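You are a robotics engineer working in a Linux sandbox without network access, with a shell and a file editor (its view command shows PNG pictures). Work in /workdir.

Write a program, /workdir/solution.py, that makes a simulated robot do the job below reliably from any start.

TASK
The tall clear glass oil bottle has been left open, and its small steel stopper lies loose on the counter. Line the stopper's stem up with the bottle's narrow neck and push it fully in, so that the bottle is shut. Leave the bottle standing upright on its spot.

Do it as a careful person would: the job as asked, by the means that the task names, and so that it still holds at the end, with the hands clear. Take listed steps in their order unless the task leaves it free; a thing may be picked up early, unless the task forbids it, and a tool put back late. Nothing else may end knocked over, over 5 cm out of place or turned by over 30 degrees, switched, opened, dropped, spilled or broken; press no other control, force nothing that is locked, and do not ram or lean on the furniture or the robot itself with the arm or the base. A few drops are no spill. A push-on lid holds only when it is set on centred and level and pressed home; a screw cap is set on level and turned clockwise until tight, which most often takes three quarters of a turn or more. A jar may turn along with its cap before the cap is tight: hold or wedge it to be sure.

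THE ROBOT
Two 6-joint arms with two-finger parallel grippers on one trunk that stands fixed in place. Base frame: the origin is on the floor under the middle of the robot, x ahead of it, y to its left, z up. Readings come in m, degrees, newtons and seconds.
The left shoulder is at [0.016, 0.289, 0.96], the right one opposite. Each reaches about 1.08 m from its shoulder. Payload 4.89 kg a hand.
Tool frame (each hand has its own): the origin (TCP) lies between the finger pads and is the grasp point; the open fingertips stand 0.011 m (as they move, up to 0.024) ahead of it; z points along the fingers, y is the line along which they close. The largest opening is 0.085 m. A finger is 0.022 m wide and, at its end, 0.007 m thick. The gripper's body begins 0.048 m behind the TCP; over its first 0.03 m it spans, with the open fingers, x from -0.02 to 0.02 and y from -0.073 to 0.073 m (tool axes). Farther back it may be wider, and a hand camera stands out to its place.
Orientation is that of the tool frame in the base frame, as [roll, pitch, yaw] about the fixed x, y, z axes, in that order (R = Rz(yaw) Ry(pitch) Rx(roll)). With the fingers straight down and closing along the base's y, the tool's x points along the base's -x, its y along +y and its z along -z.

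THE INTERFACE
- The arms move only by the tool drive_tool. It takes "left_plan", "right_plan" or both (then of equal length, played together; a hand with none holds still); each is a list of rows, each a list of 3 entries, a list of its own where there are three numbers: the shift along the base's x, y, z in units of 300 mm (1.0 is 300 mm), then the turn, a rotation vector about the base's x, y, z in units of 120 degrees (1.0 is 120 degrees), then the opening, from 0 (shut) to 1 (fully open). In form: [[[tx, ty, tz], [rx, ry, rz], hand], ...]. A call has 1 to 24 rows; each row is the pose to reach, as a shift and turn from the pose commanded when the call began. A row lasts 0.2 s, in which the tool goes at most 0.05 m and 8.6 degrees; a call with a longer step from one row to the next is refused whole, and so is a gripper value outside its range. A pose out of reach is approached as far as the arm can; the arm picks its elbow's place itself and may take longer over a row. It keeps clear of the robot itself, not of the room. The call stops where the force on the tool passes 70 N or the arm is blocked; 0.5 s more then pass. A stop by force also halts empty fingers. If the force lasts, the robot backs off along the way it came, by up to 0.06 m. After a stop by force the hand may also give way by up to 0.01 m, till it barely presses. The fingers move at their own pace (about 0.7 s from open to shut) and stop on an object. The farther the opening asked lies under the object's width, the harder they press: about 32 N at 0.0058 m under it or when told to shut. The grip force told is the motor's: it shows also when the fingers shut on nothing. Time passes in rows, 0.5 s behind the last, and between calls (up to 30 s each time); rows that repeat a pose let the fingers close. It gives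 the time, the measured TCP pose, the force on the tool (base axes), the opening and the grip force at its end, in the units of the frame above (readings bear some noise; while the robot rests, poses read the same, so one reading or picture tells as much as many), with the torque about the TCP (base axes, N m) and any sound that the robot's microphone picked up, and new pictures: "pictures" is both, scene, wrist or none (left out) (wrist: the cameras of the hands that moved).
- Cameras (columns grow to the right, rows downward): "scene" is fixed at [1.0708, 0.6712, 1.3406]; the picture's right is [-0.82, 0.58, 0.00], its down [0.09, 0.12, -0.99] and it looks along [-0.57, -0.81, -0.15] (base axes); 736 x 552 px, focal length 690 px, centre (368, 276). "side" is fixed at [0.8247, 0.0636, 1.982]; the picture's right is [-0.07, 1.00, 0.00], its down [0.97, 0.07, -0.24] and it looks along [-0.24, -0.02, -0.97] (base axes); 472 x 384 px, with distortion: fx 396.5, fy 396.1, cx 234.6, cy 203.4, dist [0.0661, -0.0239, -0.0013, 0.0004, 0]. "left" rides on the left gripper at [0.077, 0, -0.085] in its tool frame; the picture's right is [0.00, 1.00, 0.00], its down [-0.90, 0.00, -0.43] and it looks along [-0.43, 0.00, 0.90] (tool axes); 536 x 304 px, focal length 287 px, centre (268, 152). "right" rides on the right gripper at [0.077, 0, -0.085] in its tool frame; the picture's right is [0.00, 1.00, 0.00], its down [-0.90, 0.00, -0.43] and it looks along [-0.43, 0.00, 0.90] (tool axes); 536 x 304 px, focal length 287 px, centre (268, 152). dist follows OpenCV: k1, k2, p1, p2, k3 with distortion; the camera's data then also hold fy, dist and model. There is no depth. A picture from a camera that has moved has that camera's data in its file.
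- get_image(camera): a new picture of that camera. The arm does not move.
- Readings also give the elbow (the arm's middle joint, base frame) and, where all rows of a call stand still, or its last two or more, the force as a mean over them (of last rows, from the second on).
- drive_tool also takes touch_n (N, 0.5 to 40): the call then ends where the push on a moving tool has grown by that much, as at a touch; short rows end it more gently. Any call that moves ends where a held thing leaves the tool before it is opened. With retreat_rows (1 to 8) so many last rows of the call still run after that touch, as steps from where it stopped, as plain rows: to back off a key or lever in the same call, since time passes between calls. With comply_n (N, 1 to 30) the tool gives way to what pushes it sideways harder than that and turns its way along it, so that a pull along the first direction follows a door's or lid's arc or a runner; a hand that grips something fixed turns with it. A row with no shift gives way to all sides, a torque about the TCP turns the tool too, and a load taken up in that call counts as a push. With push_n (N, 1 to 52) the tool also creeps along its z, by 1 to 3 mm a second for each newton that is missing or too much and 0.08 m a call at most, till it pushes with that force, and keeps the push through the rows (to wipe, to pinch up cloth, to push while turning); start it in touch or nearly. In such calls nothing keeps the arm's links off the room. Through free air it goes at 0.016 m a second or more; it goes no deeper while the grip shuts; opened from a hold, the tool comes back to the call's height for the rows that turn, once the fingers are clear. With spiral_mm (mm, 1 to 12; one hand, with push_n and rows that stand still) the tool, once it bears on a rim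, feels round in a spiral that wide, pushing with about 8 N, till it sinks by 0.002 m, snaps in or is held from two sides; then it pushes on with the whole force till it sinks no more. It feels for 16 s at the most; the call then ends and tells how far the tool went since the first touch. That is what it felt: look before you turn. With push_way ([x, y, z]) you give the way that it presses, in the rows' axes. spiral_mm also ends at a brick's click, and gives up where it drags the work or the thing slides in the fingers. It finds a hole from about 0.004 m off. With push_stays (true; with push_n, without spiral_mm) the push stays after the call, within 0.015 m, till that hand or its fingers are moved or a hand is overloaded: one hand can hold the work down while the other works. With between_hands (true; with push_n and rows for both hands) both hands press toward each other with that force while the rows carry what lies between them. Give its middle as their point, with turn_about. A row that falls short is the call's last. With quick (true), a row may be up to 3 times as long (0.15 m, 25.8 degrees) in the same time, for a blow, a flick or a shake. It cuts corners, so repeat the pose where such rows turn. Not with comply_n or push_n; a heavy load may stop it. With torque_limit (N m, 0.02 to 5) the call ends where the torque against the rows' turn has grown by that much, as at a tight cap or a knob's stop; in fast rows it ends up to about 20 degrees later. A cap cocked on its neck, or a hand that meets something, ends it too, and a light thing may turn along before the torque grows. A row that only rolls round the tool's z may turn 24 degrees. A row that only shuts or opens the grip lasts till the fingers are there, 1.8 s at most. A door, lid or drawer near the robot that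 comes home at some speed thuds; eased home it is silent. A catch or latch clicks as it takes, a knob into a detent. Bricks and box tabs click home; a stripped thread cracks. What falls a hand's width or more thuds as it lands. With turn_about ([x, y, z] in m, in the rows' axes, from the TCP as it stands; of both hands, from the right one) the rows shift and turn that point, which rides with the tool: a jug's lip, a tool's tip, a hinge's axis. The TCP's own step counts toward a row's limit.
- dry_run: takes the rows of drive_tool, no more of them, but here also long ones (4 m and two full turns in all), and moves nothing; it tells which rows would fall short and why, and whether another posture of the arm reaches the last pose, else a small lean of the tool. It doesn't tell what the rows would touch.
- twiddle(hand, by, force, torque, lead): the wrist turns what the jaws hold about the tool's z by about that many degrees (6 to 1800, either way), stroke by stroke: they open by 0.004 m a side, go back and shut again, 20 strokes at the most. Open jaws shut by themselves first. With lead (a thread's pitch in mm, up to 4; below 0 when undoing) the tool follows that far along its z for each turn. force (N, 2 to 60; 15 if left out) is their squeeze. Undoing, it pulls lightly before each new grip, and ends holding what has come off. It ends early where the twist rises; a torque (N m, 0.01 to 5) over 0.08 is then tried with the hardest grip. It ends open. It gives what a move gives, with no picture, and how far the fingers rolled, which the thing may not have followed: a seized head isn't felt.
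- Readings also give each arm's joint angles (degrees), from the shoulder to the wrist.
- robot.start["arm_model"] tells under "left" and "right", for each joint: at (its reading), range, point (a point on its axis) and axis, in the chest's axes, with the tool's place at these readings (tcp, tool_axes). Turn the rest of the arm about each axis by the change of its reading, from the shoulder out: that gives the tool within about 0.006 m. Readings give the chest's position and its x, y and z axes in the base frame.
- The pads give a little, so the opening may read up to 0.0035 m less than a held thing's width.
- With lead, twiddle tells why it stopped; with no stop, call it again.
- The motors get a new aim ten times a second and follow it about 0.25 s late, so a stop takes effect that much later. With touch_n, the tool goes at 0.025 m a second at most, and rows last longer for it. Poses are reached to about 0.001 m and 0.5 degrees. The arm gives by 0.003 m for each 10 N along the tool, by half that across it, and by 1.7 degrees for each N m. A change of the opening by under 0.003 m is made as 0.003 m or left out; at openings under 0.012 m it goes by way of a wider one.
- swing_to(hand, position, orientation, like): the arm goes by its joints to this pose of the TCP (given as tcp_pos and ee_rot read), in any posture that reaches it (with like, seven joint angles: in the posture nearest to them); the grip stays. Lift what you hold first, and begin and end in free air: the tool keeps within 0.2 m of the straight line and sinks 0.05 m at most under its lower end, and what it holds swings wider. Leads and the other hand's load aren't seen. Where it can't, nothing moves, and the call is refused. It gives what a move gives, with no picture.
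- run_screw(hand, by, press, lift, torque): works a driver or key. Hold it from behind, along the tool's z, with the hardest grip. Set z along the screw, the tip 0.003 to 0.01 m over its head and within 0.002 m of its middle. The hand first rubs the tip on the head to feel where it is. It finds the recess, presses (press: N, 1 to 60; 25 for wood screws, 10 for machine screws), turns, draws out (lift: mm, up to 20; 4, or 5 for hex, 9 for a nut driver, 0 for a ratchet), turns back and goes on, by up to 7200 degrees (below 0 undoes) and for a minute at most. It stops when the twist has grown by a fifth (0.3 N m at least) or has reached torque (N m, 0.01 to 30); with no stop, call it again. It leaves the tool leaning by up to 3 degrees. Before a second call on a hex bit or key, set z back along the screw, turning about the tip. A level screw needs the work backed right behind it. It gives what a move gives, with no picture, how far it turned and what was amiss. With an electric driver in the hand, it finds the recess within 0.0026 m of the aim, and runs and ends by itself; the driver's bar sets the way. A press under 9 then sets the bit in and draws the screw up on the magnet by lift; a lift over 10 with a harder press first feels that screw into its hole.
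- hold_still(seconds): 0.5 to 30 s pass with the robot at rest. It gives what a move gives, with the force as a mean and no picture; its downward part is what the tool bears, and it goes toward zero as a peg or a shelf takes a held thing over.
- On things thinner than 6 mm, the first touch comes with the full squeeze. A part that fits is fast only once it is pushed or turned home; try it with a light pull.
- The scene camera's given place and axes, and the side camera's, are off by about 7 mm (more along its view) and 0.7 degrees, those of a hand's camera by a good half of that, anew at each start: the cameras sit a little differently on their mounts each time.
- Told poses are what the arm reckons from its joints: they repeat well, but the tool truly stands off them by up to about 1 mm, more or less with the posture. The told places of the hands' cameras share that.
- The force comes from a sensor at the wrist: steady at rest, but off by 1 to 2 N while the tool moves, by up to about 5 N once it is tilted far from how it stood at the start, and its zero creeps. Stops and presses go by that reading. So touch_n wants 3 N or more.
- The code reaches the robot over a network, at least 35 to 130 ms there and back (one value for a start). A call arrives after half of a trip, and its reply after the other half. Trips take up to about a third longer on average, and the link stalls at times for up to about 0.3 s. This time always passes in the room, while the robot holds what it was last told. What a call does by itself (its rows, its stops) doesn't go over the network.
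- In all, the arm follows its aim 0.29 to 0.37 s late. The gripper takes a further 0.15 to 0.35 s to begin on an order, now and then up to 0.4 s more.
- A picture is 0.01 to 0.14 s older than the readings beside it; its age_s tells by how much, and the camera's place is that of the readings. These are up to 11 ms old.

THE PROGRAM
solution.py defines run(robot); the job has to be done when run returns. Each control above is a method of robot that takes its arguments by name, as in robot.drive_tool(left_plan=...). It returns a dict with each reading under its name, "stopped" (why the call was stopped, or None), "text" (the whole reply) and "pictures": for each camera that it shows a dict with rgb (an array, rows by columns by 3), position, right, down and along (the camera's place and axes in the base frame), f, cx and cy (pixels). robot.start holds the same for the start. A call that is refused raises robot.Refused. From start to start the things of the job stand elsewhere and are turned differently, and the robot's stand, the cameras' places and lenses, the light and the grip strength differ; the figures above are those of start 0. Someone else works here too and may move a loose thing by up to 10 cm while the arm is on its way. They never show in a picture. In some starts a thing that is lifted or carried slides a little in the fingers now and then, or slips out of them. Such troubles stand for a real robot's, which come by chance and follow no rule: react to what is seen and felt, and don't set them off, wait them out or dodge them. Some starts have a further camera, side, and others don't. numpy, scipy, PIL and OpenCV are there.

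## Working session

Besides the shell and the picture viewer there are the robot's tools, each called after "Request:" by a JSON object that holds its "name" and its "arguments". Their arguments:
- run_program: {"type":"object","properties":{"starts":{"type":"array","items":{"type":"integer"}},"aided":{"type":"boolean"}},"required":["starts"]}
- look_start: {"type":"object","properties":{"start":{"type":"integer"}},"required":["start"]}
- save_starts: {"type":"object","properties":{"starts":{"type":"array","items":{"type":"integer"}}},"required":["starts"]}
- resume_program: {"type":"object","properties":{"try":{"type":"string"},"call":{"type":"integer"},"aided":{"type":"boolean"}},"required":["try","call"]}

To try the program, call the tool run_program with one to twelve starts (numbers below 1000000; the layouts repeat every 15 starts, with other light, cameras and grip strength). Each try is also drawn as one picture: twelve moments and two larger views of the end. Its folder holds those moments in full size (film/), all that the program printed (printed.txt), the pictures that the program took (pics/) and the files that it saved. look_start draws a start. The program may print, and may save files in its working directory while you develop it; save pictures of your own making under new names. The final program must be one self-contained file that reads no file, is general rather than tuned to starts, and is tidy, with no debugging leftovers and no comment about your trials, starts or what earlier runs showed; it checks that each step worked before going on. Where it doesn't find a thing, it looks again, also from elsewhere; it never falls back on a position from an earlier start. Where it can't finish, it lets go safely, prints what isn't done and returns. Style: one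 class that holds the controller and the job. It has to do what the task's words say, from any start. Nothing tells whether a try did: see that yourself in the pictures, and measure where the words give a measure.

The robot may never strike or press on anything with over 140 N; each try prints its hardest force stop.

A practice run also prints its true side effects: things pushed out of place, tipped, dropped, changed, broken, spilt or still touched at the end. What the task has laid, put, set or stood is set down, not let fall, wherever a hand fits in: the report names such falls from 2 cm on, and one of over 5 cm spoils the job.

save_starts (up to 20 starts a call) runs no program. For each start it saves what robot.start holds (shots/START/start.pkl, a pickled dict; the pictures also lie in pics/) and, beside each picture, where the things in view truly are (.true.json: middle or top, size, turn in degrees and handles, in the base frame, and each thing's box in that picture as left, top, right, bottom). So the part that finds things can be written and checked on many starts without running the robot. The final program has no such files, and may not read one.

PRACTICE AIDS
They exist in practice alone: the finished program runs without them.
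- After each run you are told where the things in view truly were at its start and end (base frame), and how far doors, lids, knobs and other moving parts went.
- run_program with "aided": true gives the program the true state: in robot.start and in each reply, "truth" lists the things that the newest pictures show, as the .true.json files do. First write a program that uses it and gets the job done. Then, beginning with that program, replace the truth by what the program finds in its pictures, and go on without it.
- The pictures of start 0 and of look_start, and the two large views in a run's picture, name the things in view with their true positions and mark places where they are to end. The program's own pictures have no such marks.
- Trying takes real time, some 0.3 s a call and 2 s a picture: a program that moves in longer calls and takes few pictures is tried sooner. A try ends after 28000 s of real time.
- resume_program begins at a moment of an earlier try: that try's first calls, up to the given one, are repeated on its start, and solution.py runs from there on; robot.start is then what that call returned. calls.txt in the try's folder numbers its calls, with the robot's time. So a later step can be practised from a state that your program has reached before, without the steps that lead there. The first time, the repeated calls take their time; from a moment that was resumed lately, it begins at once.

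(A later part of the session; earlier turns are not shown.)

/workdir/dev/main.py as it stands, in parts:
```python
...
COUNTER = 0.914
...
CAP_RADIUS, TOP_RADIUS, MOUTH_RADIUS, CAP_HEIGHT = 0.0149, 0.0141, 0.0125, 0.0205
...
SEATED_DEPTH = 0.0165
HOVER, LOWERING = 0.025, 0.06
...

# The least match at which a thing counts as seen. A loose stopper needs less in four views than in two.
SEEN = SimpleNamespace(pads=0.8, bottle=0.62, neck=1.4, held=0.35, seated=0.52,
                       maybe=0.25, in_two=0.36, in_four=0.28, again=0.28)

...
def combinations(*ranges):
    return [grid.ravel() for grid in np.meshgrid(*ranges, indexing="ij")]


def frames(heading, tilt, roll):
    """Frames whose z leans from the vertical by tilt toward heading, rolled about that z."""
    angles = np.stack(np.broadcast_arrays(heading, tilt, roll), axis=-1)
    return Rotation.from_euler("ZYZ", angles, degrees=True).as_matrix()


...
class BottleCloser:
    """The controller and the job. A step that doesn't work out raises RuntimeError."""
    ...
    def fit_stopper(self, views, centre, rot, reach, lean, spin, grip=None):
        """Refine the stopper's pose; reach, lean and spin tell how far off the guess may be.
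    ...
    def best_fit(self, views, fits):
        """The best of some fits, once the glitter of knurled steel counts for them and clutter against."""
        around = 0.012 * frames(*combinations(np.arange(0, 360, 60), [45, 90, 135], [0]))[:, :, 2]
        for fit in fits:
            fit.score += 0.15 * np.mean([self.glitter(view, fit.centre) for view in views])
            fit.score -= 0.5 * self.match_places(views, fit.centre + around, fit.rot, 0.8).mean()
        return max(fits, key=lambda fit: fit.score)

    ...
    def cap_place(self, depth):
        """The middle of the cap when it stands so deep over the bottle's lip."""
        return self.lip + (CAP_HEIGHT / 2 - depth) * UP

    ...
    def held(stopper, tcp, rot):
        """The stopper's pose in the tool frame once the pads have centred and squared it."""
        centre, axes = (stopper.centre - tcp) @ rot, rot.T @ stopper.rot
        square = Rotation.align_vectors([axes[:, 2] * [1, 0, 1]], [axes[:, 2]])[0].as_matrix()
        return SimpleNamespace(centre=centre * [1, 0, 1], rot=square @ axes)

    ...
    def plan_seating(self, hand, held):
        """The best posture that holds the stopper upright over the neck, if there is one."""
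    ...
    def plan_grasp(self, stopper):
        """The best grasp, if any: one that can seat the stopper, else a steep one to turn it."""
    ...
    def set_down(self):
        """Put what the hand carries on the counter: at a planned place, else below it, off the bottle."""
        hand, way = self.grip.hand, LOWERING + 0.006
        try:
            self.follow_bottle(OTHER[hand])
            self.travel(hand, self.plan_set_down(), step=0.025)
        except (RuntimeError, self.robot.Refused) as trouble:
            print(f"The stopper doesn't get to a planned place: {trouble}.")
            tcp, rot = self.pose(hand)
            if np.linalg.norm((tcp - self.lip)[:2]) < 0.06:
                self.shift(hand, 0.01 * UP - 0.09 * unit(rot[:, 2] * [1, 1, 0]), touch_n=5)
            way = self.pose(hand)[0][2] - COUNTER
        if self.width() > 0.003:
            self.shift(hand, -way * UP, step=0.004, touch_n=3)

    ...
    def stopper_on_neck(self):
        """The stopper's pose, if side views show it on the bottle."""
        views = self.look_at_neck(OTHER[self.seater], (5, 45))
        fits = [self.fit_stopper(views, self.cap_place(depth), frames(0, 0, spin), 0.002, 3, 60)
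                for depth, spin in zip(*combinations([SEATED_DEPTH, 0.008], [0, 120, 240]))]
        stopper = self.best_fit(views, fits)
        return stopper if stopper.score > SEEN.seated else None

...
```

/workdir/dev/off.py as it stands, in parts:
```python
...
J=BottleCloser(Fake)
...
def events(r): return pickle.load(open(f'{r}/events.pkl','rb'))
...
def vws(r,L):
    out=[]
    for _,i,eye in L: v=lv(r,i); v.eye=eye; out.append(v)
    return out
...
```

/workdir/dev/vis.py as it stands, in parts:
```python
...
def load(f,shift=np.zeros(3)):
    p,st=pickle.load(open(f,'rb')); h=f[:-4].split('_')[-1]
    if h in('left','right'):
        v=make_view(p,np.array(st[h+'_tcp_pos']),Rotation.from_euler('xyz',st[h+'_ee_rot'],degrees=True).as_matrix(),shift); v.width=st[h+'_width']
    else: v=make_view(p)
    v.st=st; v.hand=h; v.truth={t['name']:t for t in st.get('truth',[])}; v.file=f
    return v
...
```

Request:
{"name": "run_program", "arguments": {"starts": [61,62,63,64,65,66,67,68,69,70,71,72], "aided": true}}

```text
start 61: the program ran to its end; ended at 101 s after 44 calls; force stops 0; side effects: none; picture: runs/035_start61/film.png
truly, at the start (base frame, m): glass oil bottle middle [0.95, 0.02, 1.048], turned -42.0 degrees
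truly, at the end (base frame, m): glass oil bottle middle [0.95, 0.02, 1.048], turned -42.0 degrees; oil bottle stopper middle [0.95, 0.02, 1.197], turned -95.0 degrees
truly, parts that move: cutlery drawer slides from 0 (shut) to 420 (open) mm: 0 at the start, 0 to 0 on the way, 0 at the end; kitchen scale tare button slides from 0 (shut) to 2 (open) mm: -0 at the start, -0 to -0 on the way, -0 at the end
The bottle is shut.

start 62: the program ran to its end; ended at 94 s after 43 calls; force stops 0; side effects: none; picture: runs/035_start62/film.png
truly, at the start (base frame, m): glass oil bottle middle [0.877, 0.16, 1.048], turned 86.0 degrees
truly, at the end (base frame, m): glass oil bottle middle [0.877, 0.16, 1.048], turned 86.0 degrees; oil bottle stopper middle [0.877, 0.16, 1.197], turned -95.0 degrees
truly, parts that move: cutlery drawer slides from 0 (shut) to 420 (open) mm: 0 at the start, 0 to 0 on the way, 0 at the end; kitchen scale tare button slides from 0 (shut) to 2 (open) mm: -0 at the start, -0 to -0 on the way, -0 at the end
The bottle is shut.

start 63: the program ran to its end; ended at 104 s after 49 calls; force stops 0; side effects: none; picture: runs/035_start63/film.png
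truly, at the start (base frame, m): glass oil bottle middle [0.915, 0.135, 1.048], turned 110.0 degrees
truly, at the end (base frame, m): glass oil bottle middle [0.915, 0.135, 1.048], turned 110.0 degrees; oil bottle stopper middle [0.915, 0.135, 1.197], turned -95.0 degrees
truly, parts that move: cutlery drawer slides from 0 (shut) to 420 (open) mm: 0 at the start, 0 to 0 on the way, 0 at the end; kitchen scale tare button slides from 0 (shut) to 2 (open) mm: -0 at the start, -0 to -0 on the way, -0 at the end
The bottle is shut.

start 64: the program ran to its end; ended at 96 s after 43 calls; force stops 0; side effects: none; picture: runs/035_start64/film.png
truly, at the start (base frame, m): glass oil bottle middle [0.923, 0.187, 1.048], turned -172.0 degrees
truly, at the end (base frame, m): glass oil bottle middle [0.923, 0.187, 1.048], turned -172.0 degrees; oil bottle stopper middle [0.923, 0.187, 1.197], turned -95.0 degrees
truly, parts that move: cutlery drawer slides from 0 (shut) to 420 (open) mm: 0 at the start, 0 to 0 on the way, 0 at the end; kitchen scale tare button slides from 0 (shut) to 2 (open) mm: -0 at the start, -0 to -0 on the way, -0 at the end
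The bottle is shut.

start 65: the program ran to its end; ended at 96 s after 44 calls; force stops 0; side effects: none; picture: runs/035_start65/film.png
truly, at the start (base frame, m): glass oil bottle middle [0.874, 0.131, 1.048], turned 130.0 degrees
truly, at the end (base frame, m): glass oil bottle middle [0.874, 0.131, 1.048], turned 130.0 degrees; oil bottle stopper middle [0.874, 0.131, 1.197], turned -95.0 degrees
truly, parts that move: cutlery drawer slides from 0 (shut) to 420 (open) mm: 0 at the start, 0 to 0 on the way, 0 at the end; kitchen scale tare button slides from 0 (shut) to 2 (open) mm: -0 at the start, -0 to -0 on the way, -0 at the end
The bottle is shut.

start 66: the program ran to its end; ended at 89 s after 43 calls; force stops 0; side effects: none; picture: runs/035_start66/film.png
truly, at the start (base frame, m): glass oil bottle middle [0.927, 0.078, 1.048], turned -116.0 degrees
truly, at the end (base frame, m): glass oil bottle middle [0.927, 0.078, 1.048], turned -116.0 degrees; oil bottle stopper middle [0.927, 0.078, 1.197], turned -94.0 degrees
truly, parts that move: cutlery drawer slides from 0 (shut) to 420 (open) mm: 0 at the start, 0 to 0 on the way, 0 at the end; kitchen scale tare button slides from 0 (shut) to 2 (open) mm: -0 at the start, -0 to -0 on the way, -0 at the end; linen drawer slides from 0 (shut) to 420 (open) mm: 0 at the start, 0 to 0 on the way, 0 at the end
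The bottle is shut.

start 67: the program ran to its end; ended at 90 s after 43 calls; force stops 0; side effects: none; picture: runs/035_start67/film.png
truly, at the start (base frame, m): glass oil bottle middle [0.892, 0.182, 1.048], turned -16.0 degrees
truly, at the end (base frame, m): glass oil bottle middle [0.892, 0.182, 1.048], turned -16.0 degrees; oil bottle stopper middle [0.892, 0.182, 1.197], turned -94.0 degrees
truly, parts that move: cutlery drawer slides from 0 (shut) to 420 (open) mm: 0 at the start, 0 to 0 on the way, 0 at the end; kitchen scale tare button slides from 0 (shut) to 2 (open) mm: -0 at the start, -0 to -0 on the way, -0 at the end; linen drawer slides from 0 (shut) to 420 (open) mm: 0 at the start, 0 to 0 on the way, 0 at the end
The bottle is shut.

start 68: the program ran to its end; ended at 94 s after 44 calls; force stops 0; side effects: none; picture: runs/035_start68/film.png
truly, at the start (base frame, m): glass oil bottle middle [0.868, 0.06, 1.048], turned 160.0 degrees
truly, at the end (base frame, m): glass oil bottle middle [0.868, 0.06, 1.048], turned 160.0 degrees; oil bottle stopper middle [0.868, 0.06, 1.197], turned -121.0 degrees
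truly, parts that move: cutlery drawer slides from 0 (shut) to 420 (open) mm: 0 at the start, 0 to 0 on the way, 0 at the end; kitchen scale tare button slides from 0 (shut) to 2 (open) mm: -0 at the start, -0 to -0 on the way, -0 at the end
The bottle is shut.

start 69: the program ran to its end; ended at 103 s after 44 calls; force stops 0; side effects: none; picture: runs/035_start69/film.png
truly, at the start (base frame, m): glass oil bottle middle [0.952, 0.051, 1.048], turned -59.0 degrees
truly, at the end (base frame, m): glass oil bottle middle [0.952, 0.051, 1.048], turned -58.0 degrees; oil bottle stopper middle [0.952, 0.051, 1.197], turned -99.0 degrees
truly, parts that move: cutlery drawer slides from 0 (shut) to 420 (open) mm: 0 at the start, 0 to 0 on the way, 0 at the end; kitchen scale tare button slides from 0 (shut) to 2 (open) mm: -0 at the start, -0 to -0 on the way, -0 at the end
The bottle is shut.

start 70: the program ran to its end; ended at 108 s after 46 calls; force stops 0; side effects: none; picture: runs/035_start70/film.png
truly, at the start (base frame, m): glass oil bottle middle [0.933, 0.002, 1.048], turned 110.0 degrees
truly, at the end (base frame, m): glass oil bottle middle [0.933, 0.002, 1.048], turned 110.0 degrees; oil bottle stopper middle [0.933, 0.002, 1.197], turned -95.0 degrees
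truly, parts that move: cutlery drawer slides from 0 (shut) to 420 (open) mm: 0 at the start, 0 to 0 on the way, 0 at the end; kitchen scale tare button slides from 0 (shut) to 2 (open) mm: -0 at the start, -0 to -0 on the way, -0 at the end
The bottle is shut.

start 71: the program ran to its end; ended at 109 s after 48 calls; force stops 0; side effects: none; picture: runs/035_start71/film.png
truly, at the start (base frame, m): glass oil bottle middle [0.979, 0.01, 1.048], turned -86.0 degrees
truly, at the end (base frame, m): glass oil bottle middle [0.979, 0.01, 1.048], turned -87.0 degrees; oil bottle stopper middle [0.979, 0.01, 1.197], turned -129.0 degrees
truly, parts that move: cutlery drawer slides from 0 (shut) to 420 (open) mm: 0 at the start, 0 to 0 on the way, 0 at the end; kitchen scale tare button slides from 0 (shut) to 2 (open) mm: -0 at the start, -0 to -0 on the way, -0 at the end
The bottle is shut.

start 72: the program ran to its end; ended at 102 s after 47 calls; force stops 0; side effects: none; picture: runs/035_start72/film.png
truly, at the start (base frame, m): glass oil bottle middle [0.905, 0.188, 1.048], turned 83.0 degrees
truly, at the end (base frame, m): glass oil bottle middle [0.905, 0.188, 1.048], turned 83.0 degrees; oil bottle stopper middle [0.905, 0.188, 1.197], turned -95.0 degrees
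truly, parts that move: cutlery drawer slides from 0 (shut) to 420 (open) mm: 0 at the start, 0 to 0 on the way, 0 at the end; kitchen scale tare button slides from 0 (shut) to 2 (open) mm: -0 at the start, -0 to -0 on the way, -0 at the end
The bottle is shut.
```

```bash
cd /workdir; python3 dev/st.py 'runs/034_*' 'runs/035_*'
```

```text
034_start11 S0.52 a0.60 n2.8 h0.61 P1 N0.66/16.9
034_start16 S0.42 a0.52 n2.6 h0.61 P1 N0.78/14.2
034_start206 S0.35 S0.35 a0.52 n2.5 h0.59 P1 N0.68/17.4
034_start26 S0.52 a0.56 n2.6 h0.58 P2 N0.64/15.4
034_start28 S0.42 a0.50 n2.4 h0.61 P4 N0.82/15.5
034_start41 S0.48 a0.55 n2.6 h0.61 P2 N0.83/16.4
035_start61 S0.43 a0.55 n2.1 h0.67 P1 N0.65/15.1
035_start62 S0.44 a0.50 n2.1 h0.68 P1 N0.58/16.5
035_start63 S0.47 a0.51 n2.1 h0.70 n2.1 h0.70 P1 N0.66/11.9
035_start64 S0.45 a0.53 n2.3 h0.71 P1 N0.70/17.0
035_start65 S0.43 a0.51 n2.3 h0.70 P1 N0.75/15.9
035_start66 S0.55 a0.57 n2.4 h0.66 P1 N0.71/15.9
035_start67 S0.37 a0.55 n2.2 h0.71 P1 N0.71/15.1
035_start68 S0.51 a0.51 n2.1 h0.68 P1 N0.75/15.9
035_start69 S0.43 a0.52 n2.4 h0.70 P1 N0.79/16.2
035_start70 S0.44 a0.56 n2.8 h0.61 P2 N0.82/16.3
035_start71 S0.52 a0.54 n2.4 h0.53 P3 N0.73/13.7
035_start72 S0.42 a0.45 n2.3 h0.71 P3 N0.70/15.9
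```

Request:
{"name": "run_program", "arguments": {"starts": [73,74,75,76,77,78,79,80,81,82,83,84], "aided": true}}

```text
start 73: the program ran to its end; ended at 106 s after 44 calls; force stops 0; side effects: none; picture: runs/036_start73/film.png
truly, at the start (base frame, m): glass oil bottle middle [0.938, 0.022, 1.048], turned 90.0 degrees
truly, at the end (base frame, m): glass oil bottle middle [0.938, 0.022, 1.048], turned 90.0 degrees; oil bottle stopper middle [0.938, 0.022, 1.197], turned -100.0 degrees
truly, parts that move: cutlery drawer slides from 0 (shut) to 420 (open) mm: 0 at the start, 0 to 0 on the way, 0 at the end; kitchen scale tare button slides from 0 (shut) to 2 (open) mm: -0 at the start, -0 to -0 on the way, -0 at the end
The bottle is shut.

start 74: the program ran to its end; ended at 109 s after 50 calls; force stops 0; side effects: none; picture: runs/036_start74/film.png
truly, at the start (base frame, m): glass oil bottle middle [0.891, 0.068, 1.048], turned 17.0 degrees
truly, at the end (base frame, m): glass oil bottle middle [0.891, 0.068, 1.048], turned 18.0 degrees; oil bottle stopper middle [0.891, 0.068, 1.197], turned -94.0 degrees
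truly, parts that move: cutlery drawer slides from 0 (shut) to 420 (open) mm: 0 at the start, 0 to 0 on the way, 0 at the end; kitchen scale tare button slides from 0 (shut) to 2 (open) mm: -0 at the start, -0 to -0 on the way, -0 at the end
The bottle is shut.

start 75: the program ran to its end; ended at 120 s after 57 calls; force stops 0; side effects: none; picture: runs/036_start75/film.png
truly, at the start (base frame, m): glass oil bottle middle [0.887, 0.124, 1.048], turned 52.0 degrees
truly, at the end (base frame, m): glass oil bottle middle [0.887, 0.124, 1.048], turned 52.0 degrees; oil bottle stopper middle [0.887, 0.124, 1.197], turned -95.0 degrees
truly, parts that move: cutlery drawer slides from 0 (shut) to 420 (open) mm: 0 at the start, 0 to 0 on the way, 0 at the end; kitchen scale tare button slides from 0 (shut) to 2 (open) mm: -0 at the start, -0 to -0 on the way, -0 at the end; linen drawer slides from 0 (shut) to 420 (open) mm: 0 at the start, 0 to 0 on the way, 0 at the end
The bottle is shut.

start 76: the program ran to its end; ended at 109 s after 48 calls; force stops 0; side effects: none; picture: runs/036_start76/film.png
truly, at the start (base frame, m): glass oil bottle middle [0.95, 0.02, 1.048], turned -42.0 degrees
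truly, at the end (base frame, m): glass oil bottle middle [0.95, 0.02, 1.048], turned -42.0 degrees; oil bottle stopper middle [0.95, 0.02, 1.197], turned -100.0 degrees
truly, parts that move: cutlery drawer slides from 0 (shut) to 420 (open) mm: 0 at the start, 0 to 0 on the way, 0 at the end; kitchen scale tare button slides from 0 (shut) to 2 (open) mm: -0 at the start, -0 to -0 on the way, -0 at the end; linen drawer slides from 0 (shut) to 420 (open) mm: 0 at the start, 0 to 0 on the way, 0 at the end
The bottle is shut.

start 77: the program ran to its end; ended at 98 s after 43 calls; force stops 0; side effects: none; picture: runs/036_start77/film.png
truly, at the start (base frame, m): glass oil bottle middle [0.877, 0.16, 1.048], turned 86.0 degrees
truly, at the end (base frame, m): glass oil bottle middle [0.877, 0.16, 1.048], turned 86.0 degrees; oil bottle stopper middle [0.877, 0.16, 1.197], turned -95.0 degrees
truly, parts that move: cutlery drawer slides from 0 (shut) to 420 (open) mm: 0 at the start, 0 to 0 on the way, 0 at the end; kitchen scale tare button slides from 0 (shut) to 2 (open) mm: -0 at the start, -0 to -0 on the way, -0 at the end
The bottle is shut.

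start 78: the program ran to its end; ended at 141 s after 69 calls; force stops 0; side effects: none; picture: runs/036_start78/film.png
truly, at the start (base frame, m): glass oil bottle middle [0.915, 0.135, 1.048], turned 110.0 degrees
truly, at the end (base frame, m): glass oil bottle middle [0.915, 0.135, 1.048], turned 110.0 degrees; oil bottle stopper middle [0.915, 0.135, 1.197], turned -49.0 degrees
truly, parts that move: cutlery drawer slides from 0 (shut) to 420 (open) mm: 0 at the start, 0 to 0 on the way, 0 at the end; kitchen scale tare button slides from 0 (shut) to 2 (open) mm: -0 at the start, -0 to -0 on the way, -0 at the end; linen drawer slides from 0 (shut) to 420 (open) mm: 0 at the start, 0 to 0 on the way, 0 at the end
Trying again: stopped in row 9 (left hand): the held thing left the tool; the commanded pose is now the measured one.
The bottle is shut.

start 79: the program ran to its end; ended at 89 s after 43 calls; force stops 0; side effects: none; picture: runs/036_start79/film.png
truly, at the start (base frame, m): glass oil bottle middle [0.923, 0.187, 1.048], turned -172.0 degrees
truly, at the end (base frame, m): glass oil bottle middle [0.923, 0.187, 1.048], turned -172.0 degrees; oil bottle stopper middle [0.923, 0.187, 1.197], turned -94.0 degrees
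truly, parts that move: cutlery drawer slides from 0 (shut) to 420 (open) mm: 0 at the start, 0 to 0 on the way, 0 at the end; kitchen scale tare button slides from 0 (shut) to 2 (open) mm: -0 at the start, -0 to -0 on the way, -0 at the end
The bottle is shut.

start 80: the program ran to its end; ended at 102 s after 49 calls; force stops 0; side effects: none; picture: runs/036_start80/film.png
truly, at the start (base frame, m): glass oil bottle middle [0.874, 0.131, 1.048], turned 130.0 degrees
truly, at the end (base frame, m): glass oil bottle middle [0.874, 0.131, 1.048], turned 130.0 degrees; oil bottle stopper middle [0.874, 0.131, 1.197], turned -95.0 degrees
truly, parts that move: cutlery drawer slides from 0 (shut) to 420 (open) mm: 0 at the start, 0 to 0 on the way, 0 at the end; kitchen scale tare button slides from 0 (shut) to 2 (open) mm: -0 at the start, -0 to -0 on the way, -0 at the end
The bottle is shut.

start 81: the program ran to its end; ended at 96 s after 49 calls; force stops 0; side effects: none; picture: runs/036_start81/film.png
truly, at the start (base frame, m): glass oil bottle middle [0.927, 0.078, 1.048], turned -116.0 degrees
truly, at the end (base frame, m): glass oil bottle middle [0.927, 0.078, 1.048], turned -116.0 degrees; oil bottle stopper middle [0.927, 0.078, 1.197], turned -95.0 degrees
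truly, parts that move: cutlery drawer slides from 0 (shut) to 420 (open) mm: 0 at the start, 0 to 0 on the way, 0 at the end; kitchen scale tare button slides from 0 (shut) to 2 (open) mm: -0 at the start, -0 to -0 on the way, -0 at the end
The bottle is shut.

start 82: the program ran to its end; ended at 110 s after 53 calls; force stops 0; side effects: none; picture: runs/036_start82/film.png
truly, at the start (base frame, m): glass oil bottle middle [0.892, 0.182, 1.048], turned -16.0 degrees
truly, at the end (base frame, m): glass oil bottle middle [0.892, 0.182, 1.048], turned -16.0 degrees; oil bottle stopper middle [0.892, 0.182, 1.197], turned -95.0 degrees
truly, parts that move: cutlery drawer slides from 0 (shut) to 420 (open) mm: 0 at the start, 0 to 0 on the way, 0 at the end; kitchen scale tare button slides from 0 (shut) to 2 (open) mm: -0 at the start, -0 to -0 on the way, -0 at the end
The bottle is shut.

start 83: the program ran to its end; ended at 87 s after 44 calls; force stops 0; side effects: none; picture: runs/036_start83/film.png
truly, at the start (base frame, m): glass oil bottle middle [0.868, 0.06, 1.048], turned 160.0 degrees
truly, at the end (base frame, m): glass oil bottle middle [0.868, 0.06, 1.048], turned 160.0 degrees; oil bottle stopper middle [0.868, 0.06, 1.197], turned -121.0 degrees
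truly, parts that move: cutlery drawer slides from 0 (shut) to 420 (open) mm: 0 at the start, 0 to 0 on the way, 0 at the end; kitchen scale tare button slides from 0 (shut) to 2 (open) mm: -0 at the start, -0 to -0 on the way, -0 at the end
The bottle is shut.

start 84: the program ran to its end; ended at 121 s after 54 calls; force stops 0; side effects: none; picture: runs/036_start84/film.png
truly, at the start (base frame, m): glass oil bottle middle [0.952, 0.051, 1.048], turned -59.0 degrees
truly, at the end (base frame, m): glass oil bottle middle [0.952, 0.051, 1.048], turned -59.0 degrees; oil bottle stopper middle [0.952, 0.051, 1.197], turned -96.0 degrees
truly, parts that move: cutlery drawer slides from 0 (shut) to 420 (open) mm: 0 at the start, 0 to 0 on the way, 0 at the end; kitchen scale tare button slides from 0 (shut) to 2 (open) mm: -0 at the start, -0 to -0 on the way, -0 at the end
The bottle is shut.
```

```bash
cd /workdir; python3 dev/st.py 'runs/036_*'
```

```text
036_start73 S0.39 a0.52 n2.8 h0.58 P1 N0.55/16.7
036_start74 S0.42 a0.54 n2.2 h0.62 n2.3 h0.63 P1 N0.66/16.2
036_start75 S0.48 a0.50 n2.1 h0.69 n2.3 h0.65 P4 N0.77/15.4
036_start76 S0.40 a0.53 n2.1 h0.66 P3 N0.89/16.4
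036_start77 S0.46 a0.49 n2.0 h0.69 P1 N0.66/16.5
036_start78 S0.45 a0.57 SLIP SLIP x:carry S0.46 a0.56 n2.1 h0.68 P2 N0.66/15.2
036_start79 S0.45 a0.50 n2.2 h0.72 P1 N0.74/15.9
036_start80 S0.53 a0.48 n2.1 h0.68 n2.1 h0.69 P1 N0.68/13.7
036_start81 S0.56 a0.56 n2.2 h0.65 P4 N0.76/16.5
036_start82 S0.46 a0.56 n2.3 h0.69 P6 N0.75/16.8
036_start83 S0.48 a0.53 n2.4 h0.69 P2 N0.75/16.3
036_start84 S0.46 a0.54 n2.3 h0.61 n2.3 h0.64 P3 N0.77/15.0
```

```bash
cd /workdir; python3 dev/st.py 'runs/02[1-9]_*' 'runs/03[03-9]_*' 2>/dev/null | grep -o 'N[0-9.-]*[/-]' | sort | uniq -c | head -20; ls dev/*.py | tr '\n' ' '; cat dev/t_on.py
```

```text
      1 N0.56/
      1 N0.63/
      1 N0.64/
      1 N0.65/
      3 N0.66/
      1 N0.67/
      3 N0.70/
      2 N0.71/
      1 N0.72/
      1 N0.74/
      1 N0.75/
      1 N0.79/
      2 N0.80/
      1 N0.81/
      2 N0.82/
      1 N0.84/
      1 N0.85/
dev/base0.py dev/base1.py dev/cam.py dev/e1.py dev/e10.py dev/e11.py dev/e12.py dev/e13.py dev/e14.py dev/e2.py dev/e3.py dev/e4.py dev/e5.py dev/e6.py dev/e7.py dev/e8.py dev/e9.py dev/kin.py dev/lv.py dev/main.py dev/main_v1.py dev/main_v2.py dev/main_v3.py dev/main_v4.py dev/main_v5.py dev/main_v6.py dev/mont.py dev/off.py dev/st.py dev/t_58.py dev/t_bot.py dev/t_conf.py dev/t_conf2.py dev/t_conf3.py dev/t_cov.py dev/t_feat.py dev/t_fing.py dev/t_geo.py dev/t_hollow.py dev/t_margin.py dev/t_meas.py dev/t_neck.py dev/t_nudge.py dev/t_on.py dev/t_plan.py dev/t_regrasp.py dev/t_score.py dev/t_score2.py dev/t_search.py dev/t_set.py dev/t_side.py dev/t_view.py dev/t_vote.py dev/t_votes.py dev/v.py dev/vis.py dev/vis0.py dev/wrap.py dev/z.py from off import *
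ims=[];L=[]
for r in sorted(sum([glob.glob(p) for p in sys.argv[1:]],[])):
    ev=events(r)
    for i,(name,a,res) in enumerate(ev):
        if name=='stopper_on_neck':
            _,(V,fits,_),_=ev[i-1]; st=NS(max(fits,key=lambda f:f['score']))
            for v in vws(r,V):
                P=J.outline(v.eye,st.centre[None],st.rot[None])[0][0][J.in_sight(v.eye,st.centre,st.rot,None)]
                ims.append(crop(v,st.centre+.01*UP,60,2.5,P)); L.append(f'{r[-3:]} {st.score:.2f} g{J.glitter(v,st.centre):.1f}')
save('dev/z.png',mont(ims,4,300,300,L))
```

Request:
{"name": "run_program", "arguments": {"starts": [85,86,87,88,89,90,91,92,93,94,95,96], "aided": true}}

```text
start 85: the program ran to its end; ended at 110 s after 50 calls; force stops 0; side effects: none; picture: runs/037_start85/film.png
truly, at the start (base frame, m): glass oil bottle middle [0.933, 0.002, 1.048], turned 110.0 degrees
truly, at the end (base frame, m): glass oil bottle middle [0.933, 0.002, 1.048], turned 110.0 degrees; oil bottle stopper middle [0.933, 0.002, 1.197], turned -99.0 degrees
truly, parts that move: cutlery drawer slides from 0 (shut) to 420 (open) mm: 0 at the start, 0 to 0 on the way, 0 at the end; kitchen scale tare button slides from 0 (shut) to 2 (open) mm: -0 at the start, -0 to -0 on the way, -0 at the end
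The bottle is shut.

start 86: the program ran to its end; ended at 108 s after 44 calls; force stops 0; side effects: none; picture: runs/037_start86/film.png
truly, at the start (base frame, m): glass oil bottle middle [0.979, 0.01, 1.048], turned -87.0 degrees
truly, at the end (base frame, m): glass oil bottle middle [0.979, 0.01, 1.048], turned -87.0 degrees; oil bottle stopper middle [0.979, 0.01, 1.197], turned -126.0 degrees
truly, parts that move: cutlery drawer slides from 0 (shut) to 420 (open) mm: 0 at the start, 0 to 0 on the way, 0 at the end; kitchen scale tare button slides from 0 (shut) to 2 (open) mm: -0 at the start, -0 to -0 on the way, -0 at the end
The bottle is shut.

start 87: the program ran to its end; ended at 157 s after 68 calls; force stops 0; side effects: none; picture: runs/037_start87/film.png
truly, at the start (base frame, m): glass oil bottle middle [0.905, 0.188, 1.048], turned 83.0 degrees
truly, at the end (base frame, m): glass oil bottle middle [0.905, 0.188, 1.048], turned 84.0 degrees; oil bottle stopper middle [0.905, 0.188, 1.197], turned -96.0 degrees
truly, parts that move: cutlery drawer slides from 0 (shut) to 420 (open) mm: 0 at the start, 0 to 0 on the way, 0 at the end; kitchen scale tare button slides from 0 (shut) to 2 (open) mm: -0 at the start, -0 to -0 on the way, -0 at the end; linen drawer slides from 0 (shut) to 420 (open) mm: 0 at the start, 0 to 0 on the way, 0 at the end
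Trying again: stopped in row 7 (left hand): the held thing left the tool; the commanded pose is now the measured one.
The bottle is shut.

start 88: the program ran to its end; ended at 107 s after 46 calls; force stops 0; side effects: none; picture: runs/037_start88/film.png
truly, at the start (base frame, m): glass oil bottle middle [0.938, 0.022, 1.048], turned 90.0 degrees
truly, at the end (base frame, m): glass oil bottle middle [0.938, 0.022, 1.048], turned 90.0 degrees; oil bottle stopper middle [0.938, 0.022, 1.197], turned -100.0 degrees
truly, parts that move: cutlery drawer slides from 0 (shut) to 420 (open) mm: 0 at the start, 0 to 0 on the way, 0 at the end; kitchen scale tare button slides from 0 (shut) to 2 (open) mm: -0 at the start, -0 to -0 on the way, -0 at the end
The bottle is shut.

start 89: the program ran to its end; ended at 108 s after 50 calls; force stops 0; side effects: none; picture: runs/037_start89/film.png
truly, at the start (base frame, m): glass oil bottle middle [0.891, 0.068, 1.048], turned 17.0 degrees
truly, at the end (base frame, m): glass oil bottle middle [0.891, 0.068, 1.048], turned 17.0 degrees; oil bottle stopper middle [0.891, 0.068, 1.197], turned -94.0 degrees
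truly, parts that move: cutlery drawer slides from 0 (shut) to 420 (open) mm: 0 at the start, 0 to 0 on the way, 0 at the end; kitchen scale tare button slides from 0 (shut) to 2 (open) mm: -0 at the start, -0 to -0 on the way, -0 at the end
The bottle is shut.

start 90: the program ran to its end; ended at 108 s after 49 calls; force stops 0; side effects: none; picture: runs/037_start90/film.png
truly, at the start (base frame, m): glass oil bottle middle [0.887, 0.124, 1.048], turned 52.0 degrees
truly, at the end (base frame, m): glass oil bottle middle [0.887, 0.124, 1.048], turned 52.0 degrees; oil bottle stopper middle [0.887, 0.124, 1.197], turned -95.0 degrees
truly, parts that move: cutlery drawer slides from 0 (shut) to 420 (open) mm: 0 at the start, 0 to 0 on the way, 0 at the end; kitchen scale tare button slides from 0 (shut) to 2 (open) mm: -0 at the start, -0 to -0 on the way, -0 at the end; linen drawer slides from 0 (shut) to 420 (open) mm: 0 at the start, 0 to 0 on the way, 0 at the end
The bottle is shut.

start 91: the program ran to its end; ended at 113 s after 48 calls; force stops 0; side effects: none; picture: runs/037_start91/film.png
truly, at the start (base frame, m): glass oil bottle middle [0.95, 0.02, 1.048], turned -42.0 degrees
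truly, at the end (base frame, m): glass oil bottle middle [0.95, 0.02, 1.048], turned -42.0 degrees; oil bottle stopper middle [0.95, 0.02, 1.197], turned -100.0 degrees
truly, parts that move: cutlery drawer slides from 0 (shut) to 420 (open) mm: 0 at the start, 0 to 0 on the way, 0 at the end; kitchen scale tare button slides from 0 (shut) to 2 (open) mm: -0 at the start, -0 to -0 on the way, -0 at the end
The bottle is shut.

start 92: the program ran to its end; ended at 125 s after 61 calls; force stops 0; side effects: none; picture: runs/037_start92/film.png
truly, at the start (base frame, m): glass oil bottle middle [0.877, 0.16, 1.048], turned 86.0 degrees
truly, at the end (base frame, m): glass oil bottle middle [0.877, 0.16, 1.048], turned 86.0 degrees; oil bottle stopper middle [0.877, 0.16, 1.197], turned -95.0 degrees
truly, parts that move: cutlery drawer slides from 0 (shut) to 420 (open) mm: 0 at the start, 0 to 0 on the way, 0 at the end; kitchen scale tare button slides from 0 (shut) to 2 (open) mm: -0 at the start, -0 to -0 on the way, -0 at the end; linen drawer slides from 0 (shut) to 420 (open) mm: 0 at the start, 0 to 0 on the way, 0 at the end
The bottle is shut.

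start 93: the program ran to its end; ended at 297 s after 136 calls; force stops 0; side effects: none; picture: runs/037_start93/film.png
truly, at the start (base frame, m): glass oil bottle middle [0.915, 0.135, 1.048], turned 110.0 degrees
truly, at the end (base frame, m): glass oil bottle middle [0.915, 0.135, 1.048], turned 109.0 degrees; oil bottle stopper middle [0.915, 0.135, 1.197], turned -148.0 degrees
truly, parts that move: cutlery drawer slides from 0 (shut) to 420 (open) mm: 0 at the start, 0 to 0 on the way, 0 at the end; kitchen scale tare button slides from 0 (shut) to 2 (open) mm: -0 at the start, -0 to -0 on the way, -0 at the end; linen drawer slides from 0 (shut) to 420 (open) mm: 0 at the start, 0 to 0 on the way, 0 at the end
Trying again: stopped in row 6 (left hand): the held thing left the tool; the commanded pose is now the measured one.
The bottle is shut.

start 94: the program ran to its end; ended at 98 s after 49 calls; force stops 0; side effects: none; picture: runs/037_start94/film.png
truly, at the start (base frame, m): glass oil bottle middle [0.923, 0.187, 1.048], turned -172.0 degrees
truly, at the end (base frame, m): glass oil bottle middle [0.923, 0.187, 1.048], turned -172.0 degrees; oil bottle stopper middle [0.923, 0.187, 1.197], turned -94.0 degrees
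truly, parts that move: cutlery drawer slides from 0 (shut) to 420 (open) mm: 0 at the start, 0 to 0 on the way, 0 at the end; kitchen scale tare button slides from 0 (shut) to 2 (open) mm: -0 at the start, -0 to -0 on the way, -0 at the end
The bottle is shut.

start 95: the program ran to its end; ended at 95 s after 44 calls; force stops 0; side effects: none; picture: runs/037_start95/film.png
truly, at the start (base frame, m): glass oil bottle middle [0.874, 0.131, 1.048], turned 130.0 degrees
truly, at the end (base frame, m): glass oil bottle middle [0.874, 0.131, 1.048], turned 130.0 degrees; oil bottle stopper middle [0.874, 0.131, 1.197], turned -95.0 degrees
truly, parts that move: cutlery drawer slides from 0 (shut) to 420 (open) mm: 0 at the start, 0 to 0 on the way, 0 at the end; kitchen scale tare button slides from 0 (shut) to 2 (open) mm: -0 at the start, -0 to -0 on the way, -0 at the end
The bottle is shut.

start 96: the program ran to its end; ended at 114 s after 57 calls; force stops 0; side effects: none; picture: runs/037_start96/film.png
truly, at the start (base frame, m): glass oil bottle middle [0.927, 0.078, 1.048], turned -116.0 degrees
truly, at the end (base frame, m): glass oil bottle middle [0.927, 0.078, 1.048], turned -116.0 degrees; oil bottle stopper middle [0.927, 0.078, 1.197], turned -94.0 degrees
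truly, parts that move: cutlery drawer slides from 0 (shut) to 420 (open) mm: 0 at the start, 0 to 0 on the way, 0 at the end; kitchen scale tare button slides from 0 (shut) to 2 (open) mm: -0 at the start, -0 to -0 on the way, -0 at the end
The bottle is shut.
```

```bash
cd /workdir; python3 dev/st.py 'runs/037_*'
```

```text
037_start85 S0.48 a0.52 n1.9 h0.63 P4 N0.63/16.6
037_start86 S0.46 a0.54 n2.5 h0.56 P1 N0.71/14.7
037_start87 S0.46 a0.49 SLIP SLIP x:carry S0.42 a0.48 n2.3 h0.71 P1 N0.74/16.6
037_start88 S0.41 a0.57 n2.7 h0.66 P2 N0.67/16.3
037_start89 S0.42 a0.50 n2.4 h0.68 n2.3 h0.69 P1 N0.79/14.8
037_start90 S0.39 a0.53 n2.4 h0.71 n2.3 h0.71 P1 N0.81/15.3
037_start91 S0.44 a0.62 n2.1 h0.59 P3 N0.67/14.8
037_start92 S0.43 a0.48 n2.1 h0.67 n2.2 h0.68 P7 N0.71/15.5
037_start93 S0.49 a0.51 SLIP SLIP x:carry S0.70 a0.50 down S0.58 a0.49 n2.2 h0.47 n2.2 h0.59 P0! n2.4 h0.60 n2.4 h0.59 P14 N0.70/16.4
037_start94 S0.43 a0.57 n2.0 h0.68 P4 N0.64/15.0
037_start95 S0.50 a0.55 n2.3 h0.68 P1 N0.70/16.4
037_start96 S0.49 a0.50 n2.1 h0.67 n2.1 h0.65 P5 N0.71/15.8
```

```bash
cd /workdir; grep -v '^pic' runs/037_start93/log.txt | grep -v -E '^(fit_stopper|best_fit)' | cut -c1-170 | awk '/^carry/{c++} c>=2' | head -64; cat > dev/t_empty.py <<'E'
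from off import *
out=[]
for r in sorted(glob.glob('runs/03[4-7]_*')):
    ev=events(r)
    e=[e for e in ev if e[0]=='fit_neck'][0]
    V=vws(r,e[1][0]); J.lip=e[2][0]
    fits = [J.fit_stopper(V, J.cap_place(depth), frames(0, 0, spin), 0.002, 3, 60) for depth, spin in zip(*combinations([SEATED_DEPTH, 0.008], [0, 120, 240]))]
    out.append(J.best_fit(V,fits).score)
print(np.sort(out))
E
python3 dev/t_empty.py;  python3 dev/st.py 'runs/03[03-9]_*' 2>/dev/null | grep -o 'N[0-9.-]*[/-]' | sort | uniq -c | head -5
```

```text
carry () -> None  [0.7s]
 drive right 12  175.1 [0.8677, 0.0342, 1.2037] [179.1, 76.3, -115.7] F [0.5, -2.1, 0.6] w 0.0853  
 drive right 15  179.6 [0.8667, 0.076, 1.1807] [79.3, 5.0, 140.0] F [1.8, -2.7, -0.3] w 0.0853  
 drive right 4 {'touch_n': 10} 183.3 [0.8229, 0.0231, 1.1802] [79.3, 5.0, 140.0] F [1.6, -2.0, 0.1] w 0.0853  
fit_neck ((v20 v21) [0.9158 0.1347 1.182 ]) -> ([0.9142 0.1335 1.1808] 2.176)  [0.2s]
measure ((65 5)) -> None  [1.7s]
 drive left 9 {'touch_n': 6} 187.0 [0.9052, 0.1422, 1.2072] [1.5, 77.6, -43.4] F [1.7, 0.5, 0.9] w 0.0289  
 drive right 2  188.3 [0.8215, 0.0752, 1.1711] [79.2, 5.4, 130.2] F [2.4, -2.7, -1.1] w 0.0853  
 drive right 16  193.0 [0.8661, 0.0334, 1.2026] [179.9, 76.6, -115.4] F [0.1, -2.3, 0.4] w 0.0853  
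 drive right 4 {'touch_n': 10} 196.8 [0.8374, -0.0283, 1.2188] [179.9, 76.6, -115.5] F [0.8, -1.6, 0.5] w 0.0853  
fit_neck ((v22 v23) [0.9142 0.1335 1.1808]) -> ([0.9145 0.134  1.1803] 2.213)  [0.2s]
measure ((5 65)) -> None  [1.9s]
line_up ((65 5)) -> None  [3.5s]
 drive left 5 {'touch_n': 4} 200.0 [0.9056, 0.1411, 1.1907] [1.5, 77.6, -43.3] F [1.6, -0.1, 2.1] w 0.0289 stopped in row 5 (left hand): the force on the tool changed by 
feel_for_neck (0.0011 8) -> False  [0.1s]
 drive left 2  201.3 [0.9057, 0.141, 1.2155] [1.3, 77.6, -43.5] F [1.9, 0.7, 0.7] w 0.0289  
 drive right 16  205.4 [0.8177, 0.0839, 1.1714] [79.4, 5.2, 125.0] F [2.3, -3.0, -0.8] w 0.0853  
 drive right 15  209.9 [0.8416, 0.0501, 1.2017] [179.7, 76.5, -130.2] F [0.6, -2.3, 0.0] w 0.0853  
 drive right 4 {'touch_n': 10} 213.7 [0.798, -0.0018, 1.2179] [179.4, 76.5, -130.5] F [1.1, -1.7, -0.1] w 0.0853  
fit_neck ((v24 v25) [0.9145 0.134  1.1803]) -> ([0.9136 0.1343 1.183 ] 2.387)  [0.2s]
measure ((0 50)) -> None  [2.0s]
 drive left 1 {'touch_n': 6} 216.1 [0.9075, 0.1409, 1.2082] [0.7, 74.4, -44.0] F [1.5, 0.5, 1.1] w 0.0289  
 drive right 2  217.5 [0.8417, 0.0496, 1.2045] [-179.3, 76.5, -129.0] F [0.3, -2.2, 0.0] w 0.0853  
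 drive right 8  220.7 [0.7518, 0.1063, 1.1929] [-180.0, 76.2, -170.2] F [2.2, -2.9, -0.7] w 0.0853  
 drive right 4 {'touch_n': 10} 224.5 [0.6846, 0.0958, 1.2095] [-179.9, 76.2, -170.2] F [1.7, -2.0, -0.8] w 0.0853  
fit_neck ((v26 v27) [0.9136 0.1343 1.183 ]) -> ([0.9141 0.1348 1.1811] 2.405)  [0.3s]
measure ((50 0)) -> None  [2.3s]
line_up ((0 50)) -> None  [4.3s]
 drive left 4 {'touch_n': 4} 227.7 [0.9093, 0.1405, 1.1884] [0.7, 74.4, -44.1] F [1.8, 0.7, 1.2] w 0.0289  
 drive left 1  228.7 [0.9093, 0.1393, 1.1856] [0.7, 74.4, -44.1] F [1.8, 0.8, 0.7] w 0.0289  
 drive left 6 {'touch_n': 4} 230.4 [0.909, 0.1396, 1.1815] [0.7, 74.4, -44.1] F [2.2, 0.7, 2.4] w 0.0289 stopped in row 6 (left hand): the force on the tool changed by as
 drive left 1  231.5 [0.9101, 0.1407, 1.1856] [0.6, 74.4, -44.1] F [1.4, 0.3, 0.4] w 0.0289  
 drive left 6 {'touch_n': 4} 233.2 [0.9097, 0.1408, 1.1816] [0.7, 74.4, -44.1] F [2.0, 0.4, 1.9] w 0.0289 stopped in row 6 (left hand): the force on the tool changed by a
 drive left 1  234.2 [0.9105, 0.1397, 1.1851] [0.6, 74.4, -44.2] F [1.9, 0.6, 0.4] w 0.0289  
 drive left 6 {'touch_n': 4} 236.0 [0.9102, 0.1396, 1.1813] [0.7, 74.4, -44.1] F [1.9, 0.5, 1.8] w 0.0289 stopped in row 6 (left hand): the force on the tool changed by a
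 drive left 1  237.0 [0.9086, 0.1404, 1.1857] [0.7, 74.4, -44.1] F [1.5, 0.7, 0.9] w 0.0289  
 drive left 6 {'touch_n': 4} 238.8 [0.9085, 0.1408, 1.1815] [0.7, 74.4, -44.1] F [1.8, 0.5, 2.6] w 0.0289 stopped in row 6 (left hand): the force on the tool changed by a
 drive left 1  239.8 [0.9097, 0.1375, 1.1854] [0.6, 74.4, -44.2] F [2.3, 0.7, 0.4] w 0.0289  
 drive left 6 {'touch_n': 4} 241.6 [0.9091, 0.1378, 1.1815] [0.6, 74.4, -44.1] F [2.0, 0.7, 1.3] w 0.0289 stopped in row 6 (left hand): the force on the tool changed by a
 drive left 1  242.6 [0.9081, 0.1396, 1.1855] [0.7, 74.4, -44.1] F [1.4, 0.5, 0.6] w 0.0289  
 drive left 6 {'touch_n': 4} 244.3 [0.9083, 0.1396, 1.1816] [0.6, 74.4, -44.1] F [1.9, 0.3, 1.8] w 0.0289 stopped in row 5 (left hand): the force on the tool changed by a
 drive left 1  245.3 [0.9107, 0.1403, 1.1857] [0.7, 74.4, -44.1] F [1.5, 0.5, 0.6] w 0.0289  
 drive left 6 {'touch_n': 4} 247.1 [0.9106, 0.1404, 1.1813] [0.6, 74.4, -44.1] F [2.0, 0.5, 1.5] w 0.0289 stopped in row 6 (left hand): the force on the tool changed by a
 drive left 1  248.1 [0.9104, 0.1382, 1.1852] [0.6, 74.4, -44.2] F [1.6, 0.3, 0.5] w 0.0289  
 drive left 6 {'touch_n': 4} 249.9 [0.9103, 0.1381, 1.1812] [0.6, 74.4, -44.1] F [1.8, 0.6, 1.7] w 0.0289 stopped in row 6 (left hand): the force on the tool changed by a
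 drive left 1  250.9 [0.9093, 0.1422, 1.1852] [0.7, 74.4, -44.1] F [1.9, 0.2, 0.1] w 0.0289  
 drive left 6 {'touch_n': 4} 252.7 [0.9093, 0.1424, 1.1812] [0.6, 74.4, -44.2] F [2.2, 0.5, 2.1] w 0.0289 stopped in row 6 (left hand): the force on the tool changed by a
 drive left 1  253.7 [0.908, 0.1382, 1.1853] [0.6, 74.4, -44.1] F [2.0, 0.7, 0.2] w 0.0289  
 drive left 6 {'touch_n': 4} 255.4 [0.9078, 0.1385, 1.1812] [0.7, 74.4, -44.1] F [2.0, 0.7, 2.2] w 0.0289 stopped in row 6 (left hand): the force on the tool changed by a
 drive left 1  256.4 [0.907, 0.1402, 1.1858] [0.7, 74.4, -44.0] F [2.1, 0.3, 0.6] w 0.0289  
 drive left 6 {'touch_n': 4} 258.3 [0.9071, 0.1402, 1.1813] [0.7, 74.4, -44.1] F [1.9, 0.5, 1.9] w 0.0289 stopped in row 6 (left hand): the force on the tool changed by a
 drive left 1  259.3 [0.9111, 0.139, 1.1853] [0.6, 74.4, -44.2] F [1.6, 0.8, 0.5] w 0.0289  
 drive left 6 {'touch_n': 4} 261.1 [0.9109, 0.139, 1.1811] [0.6, 74.4, -44.1] F [2.0, 0.2, 1.5] w 0.0289 stopped in row 6 (left hand): the force on the tool changed by as
 drive left 1  262.1 [0.9108, 0.142, 1.1853] [0.6, 74.4, -44.1] F [1.6, 0.1, 0.7] w 0.0289  
 drive left 6 {'touch_n': 4} 263.9 [0.9108, 0.1417, 1.1812] [0.6, 74.4, -44.1] F [2.2, 0.2, 1.8] w 0.0289 stopped in row 6 (left hand): the force on the tool changed by a
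 drive left 1  264.9 [0.9078, 0.1421, 1.1855] [0.6, 74.4, -44.1] F [1.3, 0.3, 0.5] w 0.0289  
 drive left 6 {'touch_n': 4} 266.9 [0.9078, 0.142, 1.1762] [0.7, 74.4, -44.1] F [1.6, 0.8, 0.9] w 0.0289  
feel_for_neck (0.0016 14) -> True  [0.2s]
 drive left 12 {'touch_n': 22.0} 270.1 [0.9079, 0.142, 1.1646] [0.7, 74.1, -44.0] F [0.4, 1.2, 4.6] w 0.0289 stopped in row 12 (left hand): the force on the tool changed 
 drive left 1  271.1 [0.9077, 0.1416, 1.1646] [0.4, 74.2, -44.5] F [1.4, 1.2, 4.1] w 0.0289  
press () -> None  [0.0s]
 drive left 1  272.7 [0.9082, 0.1418, 1.1637] [0.5, 74.2, -44.4] F [1.5, 0.7, 0.9] w 0.0556  
 drive left 4 {'touch_n': 10} 276.2 [0.8602, 0.1891, 1.1639] [0.5, 74.2, -44.4] F [1.4, 0.1, 0.6] w 0.0556  
 drive right 16  281.0 [0.8477, 0.0963, 1.1798] [79.4, 5.3, 120.2] F [2.0, -2.6, -0.3] w 0.0853  
[0.16 0.23 0.25 0.26 0.27 0.27 0.28 0.28 0.29 0.29 0.29 0.3  0.3  0.3  0.31 0.31 0.31 0.32 0.33 0.33 0.33 0.34 0.34 0.34 0.34 0.35 0.35 0.36 0.36 0.37 0.38 0.39 0.4
 0.41 0.41 0.45 0.47 0.49 0.5  0.5  0.52 0.54]
      1 N0.55/
      1 N0.58/
      1 N0.63/
      3 N0.64/
      2 N0.65/
```

```bash
cd /workdir; python3 - <<'E'
s=open('dev/main.py').read()
def rep(a,b):
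    global s
    assert s.count(a)==1,(s.count(a),a)
    s=s.replace(a,b)
rep('''# The least match at which a thing counts as seen. A loose stopper needs less in four views than in two.
SEEN = SimpleNamespace(pads=0.8, bottle=0.62, neck=1.4, held=0.35, seated=0.52,
''','''# The least match at which a thing counts as seen. A loose stopper needs less in four views than in two,
# and one on the neck needs less once it has been pressed home.
SEEN = SimpleNamespace(pads=0.8, bottle=0.62, neck=1.4, held=0.35, on_neck=0.52, home=0.45,
''')
rep("return stopper if stopper.score > SEEN.seated else None","return stopper if stopper.score > (SEEN.home if self.pressed_home else SEEN.on_neck) else None")
rep('''        hand, way = self.grip.hand, LOWERING + 0.006
''','''        hand, way = self.grip.hand, LOWERING + 0.006
        self.seater = None
''')
open('dev/main.py','w').write(s)
E
cat > dev/t_grid.py <<'E'
from off import *
r='runs/033_start206'
J=BottleCloser(SimpleNamespace(start=pickle.load(open(r+'/start.pkl','rb'))))
for sx,sy in ((.9,-.07),(.9,-.12),(.85,-.07)):
  print('stopper',sx,sy)
  for by in (-.03,0,.03,.08,.15,.22):
    o=[]
    for bx in (.86,.93,.96,.98,1.0,1.02):
        J.lip=np.array([bx,by,1.182])
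        st=SimpleNamespace(centre=np.array([sx,sy,COUNTER+CAP_HEIGHT/2]),rot=np.eye(3))
        g=J.plan_grasp(st)
        if g is None: o.append('   None      '); continue
        z=g.rot[:,2]; q=J.plan_seating(g.hand,J.held(st,g.tcp,g.rot))
        o.append(f"{g.hand[0]}{round(np.degrees(np.arctan2(z[1],z[0]))):4d}/{round(np.degrees(np.arcsin(-z[2]))):2d} e{'--' if not g.seatable or q is None else round(q[3])} ")
    print(f'{by:5.2f}',*o,flush=True)
E
python3 dev/t_grid.py
```

```text
stopper 0.9 -0.07
-0.03    None          None       r  55/35 e29  r  70/30 e26  r  80/25 e21  l -40/70 e-- 
 0.00 r  95/45 e46  r  55/35 e37  r  75/30 e31  r  80/25 e27  r  80/25 e17  l -40/70 e-- 
 0.03 r  40/40 e49  r  55/35 e32  l -35/40 e22  l -50/35 e21  l -80/30 e17  l -40/70 e-- 
 0.08 l -20/55 e40  l -40/40 e40  l -40/40 e28  l -40/40 e23  l -80/30 e27  l -90/25 e22 
 0.15 l -40/40 e64  l -40/40 e46  l -40/40 e35  l -40/40 e30  l -60/35 e28  l -80/30 e29 
 0.22 l -40/40 e67  l -40/40 e49  l -40/40 e39  l -40/40 e31  l -40/40 e29  l -60/35 e28 
stopper 0.9 -0.12
-0.03 r  45/40 e56  r  40/40 e34  r  50/35 e29  r  70/30 e26  r  80/25 e21  l -40/65 e-- 
 0.00 r  40/40 e52  r  50/35 e37  l -45/35 e23  r  80/25 e27  r  80/25 e17  l -40/65 e-- 
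 0.03 l -15/50 e43  l -40/40 e34  l -55/35 e29  l -65/35 e21  l -80/30 e17  l -40/65 e-- 
 0.08 l -40/40 e60  l -40/40 e40  l -40/40 e28  l -40/40 e23  l -85/30 e27  l -90/25 e22 
 0.15 l -20/55 e47  l -40/40 e46  l -40/40 e35  l -40/40 e30  l -65/35 e28  l -85/30 e29 
 0.22 l -40/40 e67  l -40/40 e49  l -40/40 e39  l -40/40 e31  l -40/40 e29  l -65/35 e28 
stopper 0.85 -0.07
-0.03    None       r  40/40 e34  l -80/30 e24  r  75/30 e26  r  80/25 e21  l -40/75 e-- 
 0.00 r  60/40 e52  l -40/40 e29  l -65/35 e23  l -90/25 e27  l -90/25 e17  l -40/75 e-- 
 0.03 l  10/55 e34  l -40/40 e34  l -65/35 e29  l -85/30 e26  l -90/25 e21  l -40/75 e-- 
 0.08 l -35/40 e60  l -40/40 e40  l -40/40 e28  l -40/40 e23  l -80/30 e27  l -90/25 e22 
 0.15 l -40/40 e64  l -40/40 e46  l -40/40 e35  l -40/40 e30  l -65/35 e28  l -80/30 e29 
 0.22 l -40/40 e67  l -40/40 e49  l -40/40 e39  l -40/40 e31  l -40/40 e29  l -65/35 e28 
```

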